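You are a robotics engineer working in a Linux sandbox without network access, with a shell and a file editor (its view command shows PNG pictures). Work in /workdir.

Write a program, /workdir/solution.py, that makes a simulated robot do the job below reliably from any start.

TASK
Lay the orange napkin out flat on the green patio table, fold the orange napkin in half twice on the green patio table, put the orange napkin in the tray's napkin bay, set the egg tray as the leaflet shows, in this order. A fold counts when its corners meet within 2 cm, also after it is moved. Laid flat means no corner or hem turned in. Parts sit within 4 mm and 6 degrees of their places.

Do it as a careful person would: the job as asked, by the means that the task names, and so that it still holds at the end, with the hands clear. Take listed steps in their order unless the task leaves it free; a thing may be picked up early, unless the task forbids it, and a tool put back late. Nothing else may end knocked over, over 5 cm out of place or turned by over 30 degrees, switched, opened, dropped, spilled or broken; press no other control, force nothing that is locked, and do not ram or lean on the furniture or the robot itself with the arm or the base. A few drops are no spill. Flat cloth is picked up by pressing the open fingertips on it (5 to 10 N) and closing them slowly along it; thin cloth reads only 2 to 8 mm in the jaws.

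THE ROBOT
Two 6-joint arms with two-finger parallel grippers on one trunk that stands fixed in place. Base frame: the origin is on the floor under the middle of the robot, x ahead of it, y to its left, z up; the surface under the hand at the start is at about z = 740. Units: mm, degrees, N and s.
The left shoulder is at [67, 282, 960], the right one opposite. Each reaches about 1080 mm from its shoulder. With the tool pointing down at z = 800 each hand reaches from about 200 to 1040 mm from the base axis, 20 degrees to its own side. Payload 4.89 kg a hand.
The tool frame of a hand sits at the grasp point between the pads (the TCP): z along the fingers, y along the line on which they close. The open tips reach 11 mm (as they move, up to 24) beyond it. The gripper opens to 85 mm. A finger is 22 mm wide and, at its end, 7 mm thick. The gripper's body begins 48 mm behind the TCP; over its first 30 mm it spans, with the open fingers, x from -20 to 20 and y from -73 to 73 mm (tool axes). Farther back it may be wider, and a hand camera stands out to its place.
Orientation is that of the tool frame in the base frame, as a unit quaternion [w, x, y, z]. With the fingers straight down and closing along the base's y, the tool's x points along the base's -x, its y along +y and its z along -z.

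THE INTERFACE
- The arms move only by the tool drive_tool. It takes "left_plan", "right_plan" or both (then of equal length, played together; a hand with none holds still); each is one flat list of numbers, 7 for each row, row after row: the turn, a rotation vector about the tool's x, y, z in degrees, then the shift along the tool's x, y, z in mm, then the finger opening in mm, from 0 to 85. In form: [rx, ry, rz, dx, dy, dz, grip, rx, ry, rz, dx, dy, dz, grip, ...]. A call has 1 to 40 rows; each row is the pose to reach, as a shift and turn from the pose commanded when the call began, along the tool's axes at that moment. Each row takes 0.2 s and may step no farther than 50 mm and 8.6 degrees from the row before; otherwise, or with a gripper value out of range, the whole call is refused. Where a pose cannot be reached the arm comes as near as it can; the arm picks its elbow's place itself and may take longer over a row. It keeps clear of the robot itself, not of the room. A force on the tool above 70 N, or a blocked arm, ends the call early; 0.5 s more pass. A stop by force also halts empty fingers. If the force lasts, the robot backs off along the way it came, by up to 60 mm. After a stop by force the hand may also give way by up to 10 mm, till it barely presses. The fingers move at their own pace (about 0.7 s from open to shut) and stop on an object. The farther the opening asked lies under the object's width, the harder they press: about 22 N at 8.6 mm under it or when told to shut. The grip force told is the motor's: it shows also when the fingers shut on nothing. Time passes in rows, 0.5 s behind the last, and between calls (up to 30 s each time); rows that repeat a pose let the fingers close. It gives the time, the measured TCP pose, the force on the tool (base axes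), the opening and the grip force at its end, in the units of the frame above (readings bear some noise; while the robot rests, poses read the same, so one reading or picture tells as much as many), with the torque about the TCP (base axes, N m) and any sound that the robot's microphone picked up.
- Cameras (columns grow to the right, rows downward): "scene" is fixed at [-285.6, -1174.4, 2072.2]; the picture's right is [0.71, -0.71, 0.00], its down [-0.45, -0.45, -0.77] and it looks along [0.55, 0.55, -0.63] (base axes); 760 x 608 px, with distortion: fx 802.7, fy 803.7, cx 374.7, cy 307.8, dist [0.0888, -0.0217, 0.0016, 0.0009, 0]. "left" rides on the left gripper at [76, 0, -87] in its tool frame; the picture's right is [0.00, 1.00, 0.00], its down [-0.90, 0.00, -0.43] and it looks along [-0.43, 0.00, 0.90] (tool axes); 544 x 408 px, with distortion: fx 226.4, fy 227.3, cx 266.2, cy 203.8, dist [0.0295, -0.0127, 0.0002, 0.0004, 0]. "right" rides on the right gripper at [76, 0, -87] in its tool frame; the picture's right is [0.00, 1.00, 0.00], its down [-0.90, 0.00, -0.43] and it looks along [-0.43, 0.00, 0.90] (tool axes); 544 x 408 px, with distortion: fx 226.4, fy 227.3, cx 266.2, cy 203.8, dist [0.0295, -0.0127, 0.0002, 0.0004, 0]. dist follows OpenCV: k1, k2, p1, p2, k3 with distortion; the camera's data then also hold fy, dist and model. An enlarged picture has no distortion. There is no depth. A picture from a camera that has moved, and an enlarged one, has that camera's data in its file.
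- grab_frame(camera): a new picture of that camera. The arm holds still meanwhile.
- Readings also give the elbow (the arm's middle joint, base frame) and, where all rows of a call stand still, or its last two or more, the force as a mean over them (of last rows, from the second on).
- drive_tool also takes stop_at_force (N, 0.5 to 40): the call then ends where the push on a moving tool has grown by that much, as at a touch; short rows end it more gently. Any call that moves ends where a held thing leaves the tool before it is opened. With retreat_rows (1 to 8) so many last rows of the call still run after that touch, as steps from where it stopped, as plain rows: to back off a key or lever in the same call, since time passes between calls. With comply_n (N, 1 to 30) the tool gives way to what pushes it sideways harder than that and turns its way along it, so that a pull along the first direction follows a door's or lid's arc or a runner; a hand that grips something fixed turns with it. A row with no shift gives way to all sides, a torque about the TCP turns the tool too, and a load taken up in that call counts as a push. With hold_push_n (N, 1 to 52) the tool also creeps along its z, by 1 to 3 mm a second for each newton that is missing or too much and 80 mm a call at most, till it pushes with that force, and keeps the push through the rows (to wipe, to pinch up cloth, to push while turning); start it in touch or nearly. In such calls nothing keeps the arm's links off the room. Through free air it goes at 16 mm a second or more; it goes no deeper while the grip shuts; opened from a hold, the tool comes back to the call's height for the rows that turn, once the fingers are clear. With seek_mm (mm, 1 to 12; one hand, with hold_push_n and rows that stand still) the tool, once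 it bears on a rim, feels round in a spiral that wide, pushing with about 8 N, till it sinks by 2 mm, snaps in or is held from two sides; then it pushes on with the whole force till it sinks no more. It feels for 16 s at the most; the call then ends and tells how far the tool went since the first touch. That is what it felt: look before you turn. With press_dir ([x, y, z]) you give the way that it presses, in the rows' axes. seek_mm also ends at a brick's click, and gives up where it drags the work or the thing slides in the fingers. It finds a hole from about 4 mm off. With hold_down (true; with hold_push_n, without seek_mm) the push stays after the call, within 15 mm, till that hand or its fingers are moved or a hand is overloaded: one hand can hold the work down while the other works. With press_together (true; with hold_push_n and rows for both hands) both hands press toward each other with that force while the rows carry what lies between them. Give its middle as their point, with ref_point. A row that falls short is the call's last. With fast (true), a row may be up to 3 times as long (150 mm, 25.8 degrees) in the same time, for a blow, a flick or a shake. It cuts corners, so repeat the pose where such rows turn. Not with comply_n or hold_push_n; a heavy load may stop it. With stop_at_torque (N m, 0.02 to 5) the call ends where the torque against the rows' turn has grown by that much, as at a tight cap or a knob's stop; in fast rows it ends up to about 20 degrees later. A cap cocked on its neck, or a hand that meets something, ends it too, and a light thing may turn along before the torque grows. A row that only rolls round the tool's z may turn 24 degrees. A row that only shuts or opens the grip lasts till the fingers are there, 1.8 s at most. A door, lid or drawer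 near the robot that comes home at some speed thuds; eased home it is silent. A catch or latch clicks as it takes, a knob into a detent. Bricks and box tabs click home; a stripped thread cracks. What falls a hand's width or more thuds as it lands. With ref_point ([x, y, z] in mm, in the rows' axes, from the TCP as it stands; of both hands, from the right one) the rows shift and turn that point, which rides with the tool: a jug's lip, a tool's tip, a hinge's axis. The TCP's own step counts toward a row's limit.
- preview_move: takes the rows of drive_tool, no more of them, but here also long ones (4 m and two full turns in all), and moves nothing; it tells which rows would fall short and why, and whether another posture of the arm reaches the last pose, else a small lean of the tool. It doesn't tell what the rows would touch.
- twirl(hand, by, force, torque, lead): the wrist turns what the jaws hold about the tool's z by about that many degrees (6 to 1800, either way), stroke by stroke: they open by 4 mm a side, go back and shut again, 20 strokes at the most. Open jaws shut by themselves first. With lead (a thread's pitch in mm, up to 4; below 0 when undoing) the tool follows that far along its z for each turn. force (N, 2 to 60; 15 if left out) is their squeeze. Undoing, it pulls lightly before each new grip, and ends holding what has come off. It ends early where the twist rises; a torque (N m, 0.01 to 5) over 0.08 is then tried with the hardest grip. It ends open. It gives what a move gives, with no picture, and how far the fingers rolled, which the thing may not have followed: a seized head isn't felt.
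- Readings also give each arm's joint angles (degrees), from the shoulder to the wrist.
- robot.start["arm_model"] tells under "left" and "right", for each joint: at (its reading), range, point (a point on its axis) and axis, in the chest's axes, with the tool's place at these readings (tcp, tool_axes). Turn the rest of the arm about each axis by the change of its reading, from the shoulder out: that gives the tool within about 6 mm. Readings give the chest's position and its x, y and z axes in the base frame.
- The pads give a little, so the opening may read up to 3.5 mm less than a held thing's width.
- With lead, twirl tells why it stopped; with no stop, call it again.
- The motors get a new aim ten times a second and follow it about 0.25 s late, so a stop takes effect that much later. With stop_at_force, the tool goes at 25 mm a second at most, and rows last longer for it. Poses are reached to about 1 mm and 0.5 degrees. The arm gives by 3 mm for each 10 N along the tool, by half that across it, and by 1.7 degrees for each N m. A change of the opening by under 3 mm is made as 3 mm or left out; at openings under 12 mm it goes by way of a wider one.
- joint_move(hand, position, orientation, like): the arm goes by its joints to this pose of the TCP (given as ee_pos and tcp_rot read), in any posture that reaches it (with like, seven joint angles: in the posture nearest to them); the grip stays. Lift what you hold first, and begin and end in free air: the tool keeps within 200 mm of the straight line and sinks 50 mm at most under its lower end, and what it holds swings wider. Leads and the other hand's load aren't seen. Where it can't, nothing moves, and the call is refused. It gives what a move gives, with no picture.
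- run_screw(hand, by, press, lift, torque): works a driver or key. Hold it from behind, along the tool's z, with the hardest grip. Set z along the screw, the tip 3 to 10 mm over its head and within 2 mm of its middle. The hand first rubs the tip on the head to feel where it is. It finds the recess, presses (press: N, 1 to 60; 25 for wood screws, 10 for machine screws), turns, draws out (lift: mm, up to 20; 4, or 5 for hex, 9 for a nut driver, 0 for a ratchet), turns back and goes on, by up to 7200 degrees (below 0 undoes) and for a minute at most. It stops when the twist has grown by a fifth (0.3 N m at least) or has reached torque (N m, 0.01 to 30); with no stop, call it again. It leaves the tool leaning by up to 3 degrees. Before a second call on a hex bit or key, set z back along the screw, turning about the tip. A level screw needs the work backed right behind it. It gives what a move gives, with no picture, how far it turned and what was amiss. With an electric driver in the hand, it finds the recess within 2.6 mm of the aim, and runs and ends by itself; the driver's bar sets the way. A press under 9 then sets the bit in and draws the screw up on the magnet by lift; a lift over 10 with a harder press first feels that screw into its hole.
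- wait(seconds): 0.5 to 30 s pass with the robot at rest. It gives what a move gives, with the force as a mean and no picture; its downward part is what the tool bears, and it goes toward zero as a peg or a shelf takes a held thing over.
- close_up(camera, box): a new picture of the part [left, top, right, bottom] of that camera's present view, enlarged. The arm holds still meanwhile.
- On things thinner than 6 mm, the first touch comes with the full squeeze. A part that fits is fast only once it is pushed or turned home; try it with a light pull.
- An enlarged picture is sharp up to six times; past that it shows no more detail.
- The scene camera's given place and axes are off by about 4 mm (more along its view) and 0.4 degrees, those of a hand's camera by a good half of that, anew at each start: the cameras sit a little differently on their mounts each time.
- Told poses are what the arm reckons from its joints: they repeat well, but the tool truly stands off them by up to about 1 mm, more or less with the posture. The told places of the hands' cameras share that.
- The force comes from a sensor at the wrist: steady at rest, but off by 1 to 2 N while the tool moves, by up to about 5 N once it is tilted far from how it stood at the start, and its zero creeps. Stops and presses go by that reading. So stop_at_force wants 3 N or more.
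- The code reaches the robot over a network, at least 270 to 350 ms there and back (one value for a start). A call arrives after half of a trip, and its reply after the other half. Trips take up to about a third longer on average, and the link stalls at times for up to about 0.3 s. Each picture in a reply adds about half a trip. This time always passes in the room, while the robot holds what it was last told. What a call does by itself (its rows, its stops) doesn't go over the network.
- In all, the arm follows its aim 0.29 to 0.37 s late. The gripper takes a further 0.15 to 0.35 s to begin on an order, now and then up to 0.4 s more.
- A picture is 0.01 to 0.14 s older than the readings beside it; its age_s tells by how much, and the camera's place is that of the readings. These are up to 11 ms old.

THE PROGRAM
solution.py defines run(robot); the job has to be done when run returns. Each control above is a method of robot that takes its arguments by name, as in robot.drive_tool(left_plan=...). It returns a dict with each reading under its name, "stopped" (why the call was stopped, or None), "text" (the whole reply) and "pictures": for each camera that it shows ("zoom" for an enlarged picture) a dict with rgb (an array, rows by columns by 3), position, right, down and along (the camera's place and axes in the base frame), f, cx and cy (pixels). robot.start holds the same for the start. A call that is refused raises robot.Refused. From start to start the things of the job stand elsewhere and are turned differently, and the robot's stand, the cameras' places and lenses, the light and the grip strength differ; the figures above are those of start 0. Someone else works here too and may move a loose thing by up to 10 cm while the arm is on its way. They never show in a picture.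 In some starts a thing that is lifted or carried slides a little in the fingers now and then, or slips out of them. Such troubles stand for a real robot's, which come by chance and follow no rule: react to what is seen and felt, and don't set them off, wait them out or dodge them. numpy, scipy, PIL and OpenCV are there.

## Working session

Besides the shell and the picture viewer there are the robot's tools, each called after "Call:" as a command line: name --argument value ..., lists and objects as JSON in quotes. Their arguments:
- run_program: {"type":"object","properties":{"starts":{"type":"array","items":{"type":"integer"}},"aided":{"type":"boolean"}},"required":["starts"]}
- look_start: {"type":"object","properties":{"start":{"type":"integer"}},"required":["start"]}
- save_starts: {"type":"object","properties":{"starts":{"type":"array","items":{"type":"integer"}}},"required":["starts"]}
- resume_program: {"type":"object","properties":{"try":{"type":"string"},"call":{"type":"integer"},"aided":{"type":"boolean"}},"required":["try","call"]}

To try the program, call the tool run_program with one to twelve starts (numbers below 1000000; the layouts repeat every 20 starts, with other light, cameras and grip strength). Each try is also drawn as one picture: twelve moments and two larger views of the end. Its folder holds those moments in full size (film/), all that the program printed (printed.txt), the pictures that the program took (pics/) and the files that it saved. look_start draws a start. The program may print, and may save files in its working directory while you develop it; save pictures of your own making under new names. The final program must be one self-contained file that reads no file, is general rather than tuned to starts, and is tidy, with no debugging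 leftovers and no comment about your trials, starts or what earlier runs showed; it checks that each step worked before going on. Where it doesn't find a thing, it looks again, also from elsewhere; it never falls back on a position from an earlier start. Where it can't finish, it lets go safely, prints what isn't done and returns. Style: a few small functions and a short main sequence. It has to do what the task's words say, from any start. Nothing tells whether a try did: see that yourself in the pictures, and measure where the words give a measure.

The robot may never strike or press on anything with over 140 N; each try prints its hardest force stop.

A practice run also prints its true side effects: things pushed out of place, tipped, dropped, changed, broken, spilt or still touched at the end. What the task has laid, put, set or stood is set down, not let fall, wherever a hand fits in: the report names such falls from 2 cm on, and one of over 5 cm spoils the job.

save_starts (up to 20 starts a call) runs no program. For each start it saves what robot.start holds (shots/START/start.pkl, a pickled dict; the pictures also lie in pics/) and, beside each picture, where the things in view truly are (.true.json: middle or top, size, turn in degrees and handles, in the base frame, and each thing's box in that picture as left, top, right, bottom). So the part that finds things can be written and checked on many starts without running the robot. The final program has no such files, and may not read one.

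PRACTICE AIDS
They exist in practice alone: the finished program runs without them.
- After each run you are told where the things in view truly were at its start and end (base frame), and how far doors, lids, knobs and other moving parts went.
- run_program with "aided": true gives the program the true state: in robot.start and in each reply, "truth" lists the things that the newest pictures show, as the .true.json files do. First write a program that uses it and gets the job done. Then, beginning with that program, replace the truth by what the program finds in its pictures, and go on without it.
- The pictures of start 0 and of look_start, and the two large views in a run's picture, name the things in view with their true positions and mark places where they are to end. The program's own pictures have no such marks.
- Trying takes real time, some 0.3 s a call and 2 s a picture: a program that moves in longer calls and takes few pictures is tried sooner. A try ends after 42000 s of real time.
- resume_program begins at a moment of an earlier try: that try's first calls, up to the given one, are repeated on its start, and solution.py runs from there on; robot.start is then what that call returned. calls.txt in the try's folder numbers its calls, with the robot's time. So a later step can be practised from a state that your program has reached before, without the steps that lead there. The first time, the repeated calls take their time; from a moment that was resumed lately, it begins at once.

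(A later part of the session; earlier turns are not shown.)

```bash
cd /workdir; wc -l src/*.py; cat src/a_base.py
```

```text
  340 src/a_base.py
  153 src/b_site.py
  374 src/c_cloth.py
  166 src/d_fold.py
   46 src/dev.py
  357 src/e_parts.py
   27 src/f_main.py
 1463 total
"""Lay the napkin flat, fold it twice, put it in the tray's bay and set the egg tray."""
import itertools
import math

import cv2
import numpy as np
from scipy.ndimage import maximum_filter1d
from scipy.optimize import least_squares
from scipy.spatial.transform import Rotation

LEFT, RIGHT = "left", "right"
HANDS = (LEFT, RIGHT)
SIDE = {LEFT: 1, RIGHT: -1}
OTHER = {LEFT: RIGHT, RIGHT: LEFT}
TABLE_Z = 740.0
OPEN = 85.0
CRAMPED = 640.0  # with more reach than this to spare, an arm is folded up as far as it goes
UP = np.array([0.0, 0.0, 1.0])
EDGE_SAMPLES = 90


class Unfinished(Exception):
    """A step of the job could not be done."""


# ---------------------------------------------------------------- geometry

def unit(v):
    return np.asarray(v, float) / max(np.linalg.norm(v), 1e-9)


def heading(v):
    return math.degrees(math.atan2(v[1], v[0]))


def direction(degrees):
    return np.array([math.cos(math.radians(degrees)), math.sin(math.radians(degrees))])


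def across(v):
    return np.array([-v[1], v[0]])


def at(xy, z):
    return np.insert(np.asarray(xy, float)[..., :2], 2, z, axis=-1)


def dist(a, b):
    return float(np.linalg.norm(np.asarray(a, float)[:2] - np.asarray(b, float)[:2]))


def tool(yaw=0.0, lean=0.0, toward=0.0):
    """Fingers down, then leaning their tips toward a heading. At yaw 0 they close along y, with the camera behind."""
    tilt = Rotation.from_rotvec(at(lean * direction(toward - 90), 0), degrees=True)
    return tilt * Rotation.from_euler("z", yaw, degrees=True) * Rotation.from_quat([0, 1, 0, 0])


def leaning(yaw, lean):
    """The same, with the lean as a level vector in degrees."""
    return tool(yaw, float(np.linalg.norm(lean)), heading(lean))


def wrapped(degrees):
    return (degrees + 180) % 360 - 180


def closing_yaw(line, near):
    """The yaw nearest to `near` at which the fingers close along `line`."""
    return (heading(line) - near) % 180 - 90 + near


def tip_length(opening):
    """How far the fingertips stand beyond the TCP."""
    return math.sqrt(57.15 ** 2 - (opening / 2 - 5.5) ** 2) - 32.5


def by_tip(tip, rotation, grip=None, opening=0.0):
    """The pose that brings the fingertips to a point."""
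    return tip - tip_length(opening) * rotation.apply(UP), rotation, grip


def arm_base(hand):
    return np.array([60.0, 420.0 * SIDE[hand], 960.0])


def spare_reach(hand, position, rotation=None):
    """By how many mm the arm could stretch beyond this pose."""
    fingers = -UP if rotation is None else rotation.apply(UP)
    wrist = np.asarray(position, float) - 242 * fingers - arm_base(hand)
    radius = max(np.linalg.norm(wrist[:2]), 140.0)
    out = at(direction(heading(wrist) + SIDE[hand] * math.degrees(math.asin(130 / radius))), 0)
    forward = unit(np.cross(np.cross(out, UP), fingers))
    return 812 - math.hypot((wrist - 100 * forward) @ out, (wrist - 100 * forward)[2])


# ---------------------------------------------------------------- motion

class Arms:
    """Moves the hands through poses in the base frame and keeps the newest readings."""

    def __init__(self, robot):
        self.robot = robot
        self.reading = robot.start
        self.grip = {h: 0.0 if self.reading[h + "_grasp_force"] > 3 else min(OPEN, self.width(h)) for h in HANDS}
        self.mount = {h: mount_of(robot.start, h) for h in HANDS}
        self.mount_error = {h: np.zeros(3) for h in HANDS}
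        self.green = {h: table_colour(robot.start["pictures"][h]["rgb"]) for h in HANDS}

    def position(self, hand):
        return np.array(self.reading[hand + "_ee_pos"], float)

    def rotation(self, hand):
        return Rotation.from_quat(np.roll(self.reading[hand + "_tcp_rot"], -1))

    def width(self, hand):
        return self.reading[hand + "_width"]

    def holds(self, hand):
        return self.grip[hand] < self.width(hand) - 1.0 and self.reading[hand + "_grasp_force"] > 1.0

    def load(self, hand):
        """The force on a hand and its torque about the TCP in N mm."""
        return np.array([self.reading[hand + "_contact_force"], 1000 * np.array(self.reading[hand + "_moment"])])

    def move(self, *stops, step=45.0, rest=0, **options):
        """Go through stops {hand: (position, rotation, grip)}, None keeping a value. Tells why it stopped early."""
        hands = [h for h in HANDS if any(h in stop for stop in stops)]
        now = {h: (self.position(h), self.rotation(h), self.grip[h]) for h in hands}
        rows = {h: [] for h in hands}
        for stop in stops:
            aim = {h: [old if new is None else new for new, old in zip(stop.get(h, now[h]), now[h])] for h in hands}
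            turn = {h: self.blend(now[h][1], aim[h][1]) for h in hands}
            count = math.ceil(max(max(np.linalg.norm(aim[h][0] - now[h][0]) / step, turn[h][1] / 7.5, 1) for h in hands))
            for h, k in itertools.product(hands, range(1, count + 1)):
                a = k / count
                rows[h].append((now[h][0] + a * (aim[h][0] - now[h][0]), turn[h][0](a), now[h][2] + a * (aim[h][2] - now[h][2])))
            now = aim
        return self.play({h: r + r[-1:] * rest for h, r in rows.items()}, **options)

    @staticmethod
    def blend(start, end):
        """A blend of two orientations whose yaw never passes the wrist's end stop, and its length in degrees."""
        def split(rotation):
            lean = Rotation.align_vectors([rotation.apply(UP)], [-UP])[0]
            return np.array([*lean.as_rotvec(degrees=True)[:2], heading(-(lean.inv() * rotation).apply([1, 0, 0]))])
        a, b = split(start), split(end)

        def blend(t):
            x, y, yaw = a + t * (b - a)
            return Rotation.from_rotvec([x, y, 0], degrees=True) * tool(yaw)
        steps = [(blend(t / 8).inv() * blend((t + 1) / 8)).magnitude() for t in range(8)]
        return blend, math.degrees(8 * max(steps))

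    def play(self, rows, **options):
        """Drive the rows {hand: [(position, rotation, grip), ...]} as they are."""
        for first in range(0, len(next(iter(rows.values()))), 40):
            plans = {}
            for hand, poses in rows.items():
                origin, back = self.position(hand), self.rotation(hand).inv()
                if first and np.linalg.norm(poses[first - 1][0] - origin) > 4:
                    return "fell short"
                plans[hand + "_plan"] = [float(v) for p, r, g in poses[first:first + 40]
                                         for v in (*(back * r).as_rotvec(degrees=True), *back.apply(p - origin), np.clip(g, 0, OPEN))]
            self.reading = self.robot.drive_tool(**plans, **options)
            for hand in rows:
                self.grip[hand] = plans[hand + "_plan"][-1]
            if self.reading["stopped"]:
                return self.reading["stopped"]
        return None

    def go(self, hand, position=None, rotation=None, grip=None, **options):
        return self.move({hand: (position, rotation, grip)}, **options)

    def bring(self, hand, pose):
        """Move one hand to a pose while the other makes way."""
        return self.move({hand: pose, OTHER[hand]: park_pose(OTHER[hand])})

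    def picture(self, hand, points=None):
        """A picture from a hand's camera, enlarged round the points if any are given."""
        rotation = self.rotation(hand)
        if points is None:
            view = self.robot.grab_frame(camera=hand)["pictures"][hand]
        else:
            size = np.array(self.mount[hand]["rgb"].shape[1::-1])
            pixels = project(self.mount[hand], rotation.inv().apply(points - self.position(hand)))
            low, high = np.clip(pixels.min(0), 0, size - 20), np.clip(pixels.max(0), 20, size)
            view = self.robot.close_up(camera=hand, box=[int(v) for v in (*low, *np.maximum(high, low + 20))])["pictures"]["zoom"]
        return {**view, "position": view["position"] - rotation.apply(self.mount_error[hand]), "green": self.green[hand]}


# ---------------------------------------------------------------- pictures

def mount_of(reading, hand):
    """A hand camera's data in the frame of its tool."""
    view = reading["pictures"][hand]
    back = Rotation.from_quat(np.roll(reading[hand + "_tcp_rot"], -1)).inv()
    axes = {key: back.apply(np.array(view[key])) for key in ("right", "down", "along")}
    return {**view, **axes, "position": back.apply(view["position"] - np.array(reading[hand + "_ee_pos"]))}


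def project(view, points):
    """The pixels at which points of the base frame show."""
    offset = np.asarray(points, float) - view["position"]
    depth = np.maximum(offset @ view["along"], 1.0)
    x, y = np.clip(offset @ view["right"] / depth, -1.7, 1.7), np.clip(offset @ view["down"] / depth, -1.7, 1.7)
    if view.get("dist") is not None:
        k1, k2, p1, p2, k3 = view["dist"]
        r = x * x + y * y
        gain = 1 + r * (k1 + r * (k2 + r * k3))
        x, y = x * gain + 2 * p1 * x * y + p2 * (r + 2 * x * x), y * gain + p1 * (r + 2 * y * y) + 2 * p2 * x * y
    return np.stack([view["f"] * x + view["cx"], view.get("fy", view["f"]) * y + view["cy"]], -1)


def onto(view, points, z):
    """Where the lines of sight to points cross a level plane."""
    rays = points - view["position"]
    return view["position"][:2] + rays[..., :2] * (z - view["position"][2]) / rays[..., 2:]


def shades(rgb):
    """Red over green, blue over green and green itself, as logarithms."""
    red, green, blue = np.moveaxis(np.log(cv2.GaussianBlur(rgb.astype(np.float32), (0, 0), 0.7) + 4), -1, 0)
    return np.dstack([red - green, blue - green, green])


def table_colour(rgb):
    """The shades of the green table in a picture, which take in the camera's colour cast."""
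    pixels = shades(rgb).reshape(-1, 3)
    return np.median(pixels[(pixels[:, 0] < -0.07) & (pixels[:, 1] < 0.05) & (pixels[:, 2] > 3.8)], axis=0)


class Map:
    """A picture laid onto a level plane, rows along x and columns along y, its shades measured from the table's."""

    def __init__(self, view, low, high, z=TABLE_Z, cell=1.0):
        self.low, self.cell = np.array(low[:2], float), cell
        self.xy = np.stack(np.meshgrid(*(np.arange(low[i], high[i], cell) for i in (0, 1)), indexing="ij"), -1)
        pixels = project(view, np.dstack([self.xy, np.full(self.xy.shape[:2], z)])).astype(np.float32)
        self.seen = ((pixels > 1) & (pixels < np.array(view["rgb"].shape[1::-1]) - 2)).all(-1)
        self.red, self.blue, self.light = np.moveaxis(cv2.remap(shades(view["rgb"]), pixels, None, cv2.INTER_LINEAR) - view["green"], -1, 0)
        self.table = self.seen & (np.hypot(self.red, self.blue) < 0.12)
        if self.table.mean() > 0.1:
            self.light -= np.median(self.light[self.table])

    def outline(self, mask):
        contours = cv2.findContours(mask.astype(np.uint8), cv2.RETR_EXTERNAL, cv2.CHAIN_APPROX_NONE)[0]
        return self.low + self.cell * max(contours, key=cv2.contourArea)[:, 0, ::-1]

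    def filled(self, outline):
        cells = np.round(16 * (outline - self.low)[:, ::-1] / self.cell).astype(np.int32)
        return cv2.fillPoly(np.zeros(self.seen.shape, np.uint8), [cells], 1, shift=4) > 0

    def blobs(self, mask, least):
        """The outlines of the mask's pieces that cover at least so many square millimetres."""
        contours = cv2.findContours((mask & self.seen).astype(np.uint8), cv2.RETR_EXTERNAL, cv2.CHAIN_APPROX_NONE)[0]
        return [self.low + self.cell * c[::-1, 0, ::-1] for c in contours if cv2.contourArea(c) * self.cell ** 2 > least]

    def pieces(self, mask, neck):
        """The outlines of the mask's pieces. What is too long for one thing is cut apart at ever wider necks."""
        size = int(neck / self.cell) | 1
        for outline in self.blobs(mask, 170):
            cores = self.blobs(morph(self.filled(outline), cv2.MORPH_ERODE, size), 4) if box_of(outline)[2] > 70 and neck < 36 else []
            parts = [morph(self.filled(core), cv2.MORPH_DILATE, size) for core in cores]
            yield from [piece for part in parts for piece in self.pieces(part, neck + 8)] or [outline]


def area(outline):
    return cv2.contourArea(outline.astype(np.float32))


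def box_of(outline):
    """The middle of the smallest rectangle round an outline, its short and long side, and the long side's heading."""
    middle, (first, second), turn = cv2.minAreaRect(outline.astype(np.float32))
    return np.array(middle), min(first, second), max(first, second), turn + (90 if second > first else 0)


def morph(mask, operation, size):
    disc = cv2.getStructuringElement(cv2.MORPH_ELLIPSE, (size, size))
    return cv2.morphologyEx(mask.astype(np.uint8), operation, disc) > 0


def look_pose(arms, hand, target, height, yaw=0.0):
    """A pose in reach from which the camera has the target in the part of its view that the fingers leave free."""
    mount = arms.mount[hand]
    free = unit(mount["along"] - 0.3 * mount["down"])
    upright = tool(yaw, math.degrees(math.atan2(free[0], free[2])), yaw)
    for pull in range(0, 400, 20):
        eye = at(target[:2] + pull * unit(arm_base(hand)[:2] - target[:2]), target[2] + height)
        rotation = Rotation.align_vectors([unit(target - eye)], [upright.apply(free)])[0] * upright
        position = eye - rotation.apply(mount["position"])
        if spare_reach(hand, position, rotation) > 20:
            break
    return position, rotation, OPEN


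def park_pose(hand):
    return np.array([430.0, 480.0 * SIDE[hand], 1060.0]), tool(), OPEN


def box_points(low, high, z=TABLE_Z):
    return np.array([[x, y, z] for x in (low[0], high[0]) for y in (low[1], high[1])])


def hull_of(view, points):
    """The corners of a convex body's outline in a picture, with the outward normals and lengths of its sides."""
    pixels = project(view, points)
    corners = pixels[cv2.convexHull(pixels.astype(np.float32), returnPoints=False)[:, 0]]
    sides = np.roll(corners, -1, 0) - corners
    lengths = np.linalg.norm(sides, axis=1)
    return corners, sides[:, ::-1] * [1, -1] / np.maximum(lengths, 1e-9)[:, None], lengths


def edges_near(view, image, points, span):
    """The sharpest changes of colour within a span of pixels of a convex body's outline, all round it."""
    corners, normals, lengths = hull_of(view, points)
    run = np.r_[0, lengths.cumsum()]
    places = np.linspace(0, run[-1], EDGE_SAMPLES, endpoint=False)
    spots = np.stack([np.interp(places, run, np.r_[c, c[0]]) for c in corners.T], -1)
    offsets = np.arange(-span - 1, span + 1.01, 0.25)[:, None]
    lines = spots[:, None] + offsets * normals[np.searchsorted(run, places, "right") - 1, None]
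    colours = cv2.remap(image, lines.astype(np.float32), None, cv2.INTER_CUBIC, borderMode=cv2.BORDER_REPLICATE)
    steps = np.linalg.norm(colours[:, 8:] - colours[:, :-8], axis=2)
    best = (steps * np.linspace(1, 2, steps.shape[1])).argmax(1)
    return lines[np.arange(len(lines)), best + 4][(steps.max(1) > 5) & (best > 0) & (best < steps.shape[1] - 1)]


def fit(view, body, start, spans):
    """The values for which body(values) has its outline on the picture's edges, and the share of the outline that has."""
    image = cv2.GaussianBlur(view["rgb"].astype(np.float32), (0, 0), 1.2)
    values = start = np.array(start, float)
    scale = view["f"] / np.linalg.norm(body(values).mean(0) - view["position"])
    for span in spans:
        edges = edges_near(view, image, body(values), span * scale)

        def misses(trial):
            corners, normals, _ = hull_of(view, body(trial))
            return np.r_[((edges[:, None] - corners) * normals).sum(-1).max(1) / scale, 0.05 * (trial - start)]
        result = least_squares(misses, values, bounds=(start - 28, start + 28), loss="cauchy", f_scale=0.2 * span, max_nfev=12)
        values = result.x
    return values, np.sum(np.abs(result.fun[:len(edges)]) < 0.4 * spans[-1]) / EDGE_SAMPLES
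```

```bash
cd /workdir; cat src/d_fold.py src/f_main.py
```

```text
# ---------------------------------------------------------------- folding the napkin

SLACKS = (0, 0, 0.5, 1, 2, 3, 5, 8)  # by how much each attempt may miss a neat fold
OVERHANG = 26.0  # a hem that is slid farther out over the table's edge droops too much
MARGIN = 3.0  # how far before that edge the fingertips close
ROLL = (3, 5)  # how far each fold's upper half creeps on as it is let go
SLANT = 40.0


def slide(arms, spots, pivot, turn, place):
    """Press on the napkin at {hand: (point, yaw)} and slide a pivot of it to a place while turning it."""
    def pose(hand, height, share=0.0):
        point, yaw = spots[hand]
        radius = dist(point, pivot) * direction(heading(point - pivot) + share * turn)
        return by_tip(at(pivot + share * (place - pivot) + radius, TABLE_Z + height), tool(yaw + share * turn), 56, 56)
    arms.move(*({h: pose(h, height) if h in spots else park_pose(h) for h in HANDS} for height in (130, 30)))
    floor = touch_down(arms, spots, pose)
    shares = np.linspace(0, 1, min(37, 2 + int(max(abs(turn) / 3.5, dist(place, pivot) / 8))))
    arms.play({h: [pose(h, floor[h], share) for share in (0, 0, *shares, 1)] for h in spots}, hold_push_n=5)
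    arms.move({h: (arms.position(h) + 100 * UP, None, None) for h in spots})


def slide_out(arms, site, sheet, turn):
    """Turn the sheet by so much from square and slide it till it stands out over the table's edge. Gives it as it then lies."""
    (ahead, left), (long, wide), middle, radius = sheet.axes, sheet.size > 1.5 * HALF, sheet.middle, HALF
    if long:
        middle = middle + ((sheet.side(1)[1] + sheet.side(-1)[1]) / 2 - HALF * ahead - middle) @ ahead * ahead
        spots = {h: (middle + (106 * (SIDE[h] * left - ahead) if wide else 102 * SIDE[h] * ahead - 10 * left), 0) for h in HANDS}
    elif wide:
        spots = {h: (middle + 10 * ahead + 110 * SIDE[h] * left, 90) for h in HANDS}
    else:
        spots, radius = {LEFT: (middle, -turn / 2)}, 102
    place = np.array([site.front - OVERHANG + radius, site.lane - np.clip(site.lane, -15, 55)])
    slide(arms, spots, middle, turn - heading(ahead), place)
    return see_napkin(arms, site)


def take_overhang(arms, grips):
    """For {hand: (point, rotation)}: bring the lower finger up under the cloth that stands over the table's edge, and close."""
    def pose(hand, back, height, opening):
        point, rotation = grips[hand]
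        closing = rotation.apply([0, 1, 0])
        return by_tip(at(point - [back, 0], TABLE_Z + height) + opening / 2 * np.sign(closing[2]) * closing, rotation, opening, opening)
    path = ((-20, 120), (40, 40), (40, -36), (5, -36), (5, 0))
    arms.move(*({h: pose(h, *stop, OPEN) if h in grips else park_pose(h) for h in HANDS} for stop in path[:3]))
    arms.move(*({h: pose(h, *stop, OPEN) for h in grips} for stop in path[3:]), step=12)
    narrow = {h: [pose(h, *path[-1], opening) for opening in (*np.linspace(OPEN, 14, 7)[1:], 14, 14)] for h in grips}
    arms.play({h: rows + [(rows[-1][0] + UP, rows[-1][1], 0)] * 5 for h, rows in narrow.items()})
    return all(map(arms.holds, grips))


def slip_off(arms, hands):
    """Open the leaning hands without lowering their lower fingers, and draw them off the cloth along their length."""
    def path(hand):
        closing, along = arms.rotation(hand).apply([[0, 1, 0], [0, 0, 1]])
        opened = arms.position(hand) + 6 * np.sign(closing[2]) * closing
        return [opened] * 4 + [opened - 34 * along + height * UP for height in (-5, 35, 85)]
    paths = {h: path(h) for h in hands}
    arms.move({h: (paths[h][0], None, 24) for h in hands}, rest=3)
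    arms.move(*({h: (paths[h][k], None, None) for h in hands} for k in range(3, 7)), step=20)


class Fold:
    """The bringing of a sheet's near edge, which stands out over the table's edge, onto its far edge."""

    def __init__(self, site, sheet, second):
        self.second, self.starts, self.ends, self.ready = second, {}, {}, True
        self.swerve = np.clip(sheet.middle[1] / 5, -12, 14)
        for hand in HANDS:
            near, far = (end - 24 * SIDE[hand] * sheet.axes[1] for end in sheet.side(SIDE[hand]))
            bite = site.front - MARGIN - near[0]
            self.ready &= 15 < bite < 30
            self.starts[hand], self.ends[hand] = near + bite * sheet.axes[0], far - (bite + ROLL[second]) * sheet.axes[0]
            log('   fold', hand, rnd(near), rnd(far), round(bite))

    def rotation(self, hand, lean):
        """The pads stay parallel to the hem. On the short edge the wrists part, and the cameras face outward."""
        splay, yaw = (15, -90) if self.second else (0, 90)
        return Rotation.from_euler("xy", [self.swerve - splay * SIDE[hand], -lean], degrees=True) * tool(yaw * SIDE[hand])

    def pose(self, hand, degrees, lean):
        """A hand's pose so far along the arc, its fingers swinging round with the cloth till they lean back by so much."""
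        start, end, (cos, sin) = self.starts[hand], self.ends[hand], direction(degrees)
        height = 6 + (11 + 2 * self.second) * degrees / 180 + 0.22 * dist(start, end) * (1 - abs(cos) + sin)
        tip = at((start + end) / 2 + cos * (start - end) / 2, TABLE_Z + height)
        return by_tip(tip, self.rotation(hand, np.interp(degrees, (30, 150), (SLANT, -lean))))

    def make(self, arms):
        if take_overhang(arms, {h: (self.starts[h], self.rotation(h, SLANT)) for h in HANDS}):
            lean = next((lean for lean in (42, 34, 26, 20) if min(spare_reach(h, *self.pose(h, 180, lean)[:2]) for h in HANDS) > 45), 14)
            arms.move(*({h: self.pose(h, degrees, lean) for h in HANDS} for degrees in range(15, 181, 15)), step=20)
        slip_off(arms, HANDS)


def try_fold(arms, site, sheet, second):
    """Make a fold, again if the sheet is left as it lay. Gives the sheet as it then lies."""
    sheet = slide_out(arms, site, sheet, -90 * second)
    for _ in range(4):
        if not sheet.measures((NAPKIN, HALF if second else NAPKIN), 30):
            break
        fold = Fold(site, sheet, second)
        if fold.ready:
            fold.make(arms)
            let_go(arms, site)
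        sheet = see_napkin(arms, site) if fold.ready else slide_out(arms, site, sheet, 0)
    return sheet


def carry_to_bay(arms, site, sheet):
    """Take all layers at the overhanging open corner, lift the napkin and lay it down in the bay, its closed corner first."""
    def pose(end, course, ahead, height):
        return {LEFT: by_tip(at(end + ahead * direction(course), height), tool(course - 90, SLANT, course))}
    corner = min(sheet.corners.values(), key=lambda point: point[0])
    course = heading(sheet.middle - corner)
    start = corner + (site.front - MARGIN - corner[0]) * direction(course)
    if take_overhang(arms, {LEFT: (start, tool(course - 90, SLANT, course))}):
        lift = [pose(start, course, ahead, TABLE_Z + height) for ahead, height in ((10, 50), (50, 130), (120, 250))]
        course = heading(site.tray.axes.sum(0))
        end = site.tray.bay - (dist(start, sheet.middle) - 5) * direction(course)
        lay = ((140, 200), (100, 150), (52, 90), (20, 45), (0, 17))
        if not arms.move(*lift, pose(end, course, 140, TRAY_FLOOR_Z + 245), step=25, rest=3):
            arms.move(*(pose(end, course, ahead, TRAY_FLOOR_Z + height) for ahead, height in lay), step=16)
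    slip_off(arms, [LEFT])


def see_bay(arms, site):
    """The sheet as it shows from above the bay, or from above its lane if it isn't there. Notes anew where the tray is."""
    low, high = site.tray.bay - 250, site.tray.bay + 150
    arms.bring(LEFT, look_pose(arms, LEFT, at(site.tray.bay - [25, 0], TRAY_FLOOR_Z), 420))
    view = arms.picture(LEFT, box_points(low, high))
    site.tray = tray_in(view) or site.tray
    sheet = napkin_in(Map(view, low, high, TRAY_FLOOR_Z + 2), site)
    return sheet if sheet and (sheet.outline > low + 4).all() else see_napkin(arms, site)


def in_bay(site, sheet):
    return np.abs((sheet.outline - site.tray.bay) @ site.tray.axes.T).max() < BAY_HALF + 3


def try_bay(arms, site, sheet):
    """Put the folded napkin into the bay, again if it is left as it lay. Gives the sheet as it then lies."""
    sheet = slide_out(arms, site, sheet, -135)
    for _ in range(3):
        carry_to_bay(arms, site, sheet)
        let_go(arms, site)
        sheet = see_bay(arms, site)
        if sheet.outline[:, 0].min() > site.front - 25 or not sheet.measures((HALF, HALF), 16):
            break
    return sheet


def stow_napkin(arms, site):
    """Lay the napkin flat, fold it twice and put it into the bay. Where a step turns out badly, unfold it and begin anew."""
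    hint = None
    for slack in SLACKS:
        sheet, stage = try_fold(arms, site, flatten(arms, site, hint), False), 1
        if sheet.neat(1, slack):
            sheet, stage = try_fold(arms, site, sheet, True), 2
        if stage == 2 and sheet.neat(2, slack):
            sheet, stage = try_bay(arms, site, sheet), 3
        if stage == 3 and sheet.neat(3, slack + 2) and in_bay(site, sheet):
            return
        hint = unfold(arms, site, sheet, STAGES[stage][1][0]) if slack < SLACKS[-1] and sheet.area < 0.6 * NAPKIN ** 2 else None
    raise Unfinished("the napkin is not folded and in its bay")


# ---------------------------------------------------------------- the job

def leave(arms, site):
    """Set down whatever is still held and take the hands away."""
    for hand in HANDS:
        if arms.holds(hand) and arms.width(hand) > 10:
            arms.go(hand, at(arms.position(hand), TABLE_Z + 20), step=4, stop_at_force=3)
            withdraw(arms, hand, arms.width(hand) + 15)
    if site:
        let_go(arms, site)
    arms.move({h: park_pose(h) for h in HANDS})


def run(robot):
    arms, site = Arms(robot), None
    try:
        site = Site(arms)
        calibrate_left(arms, site)
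        clear_lane(arms, site)
        feel_front(arms, site)
        stow_napkin(arms, site)
        set_tray(arms, site)
    except (Unfinished, robot.Refused) as trouble:
        print("Not finished:", trouble)
    leave(arms, site)
```

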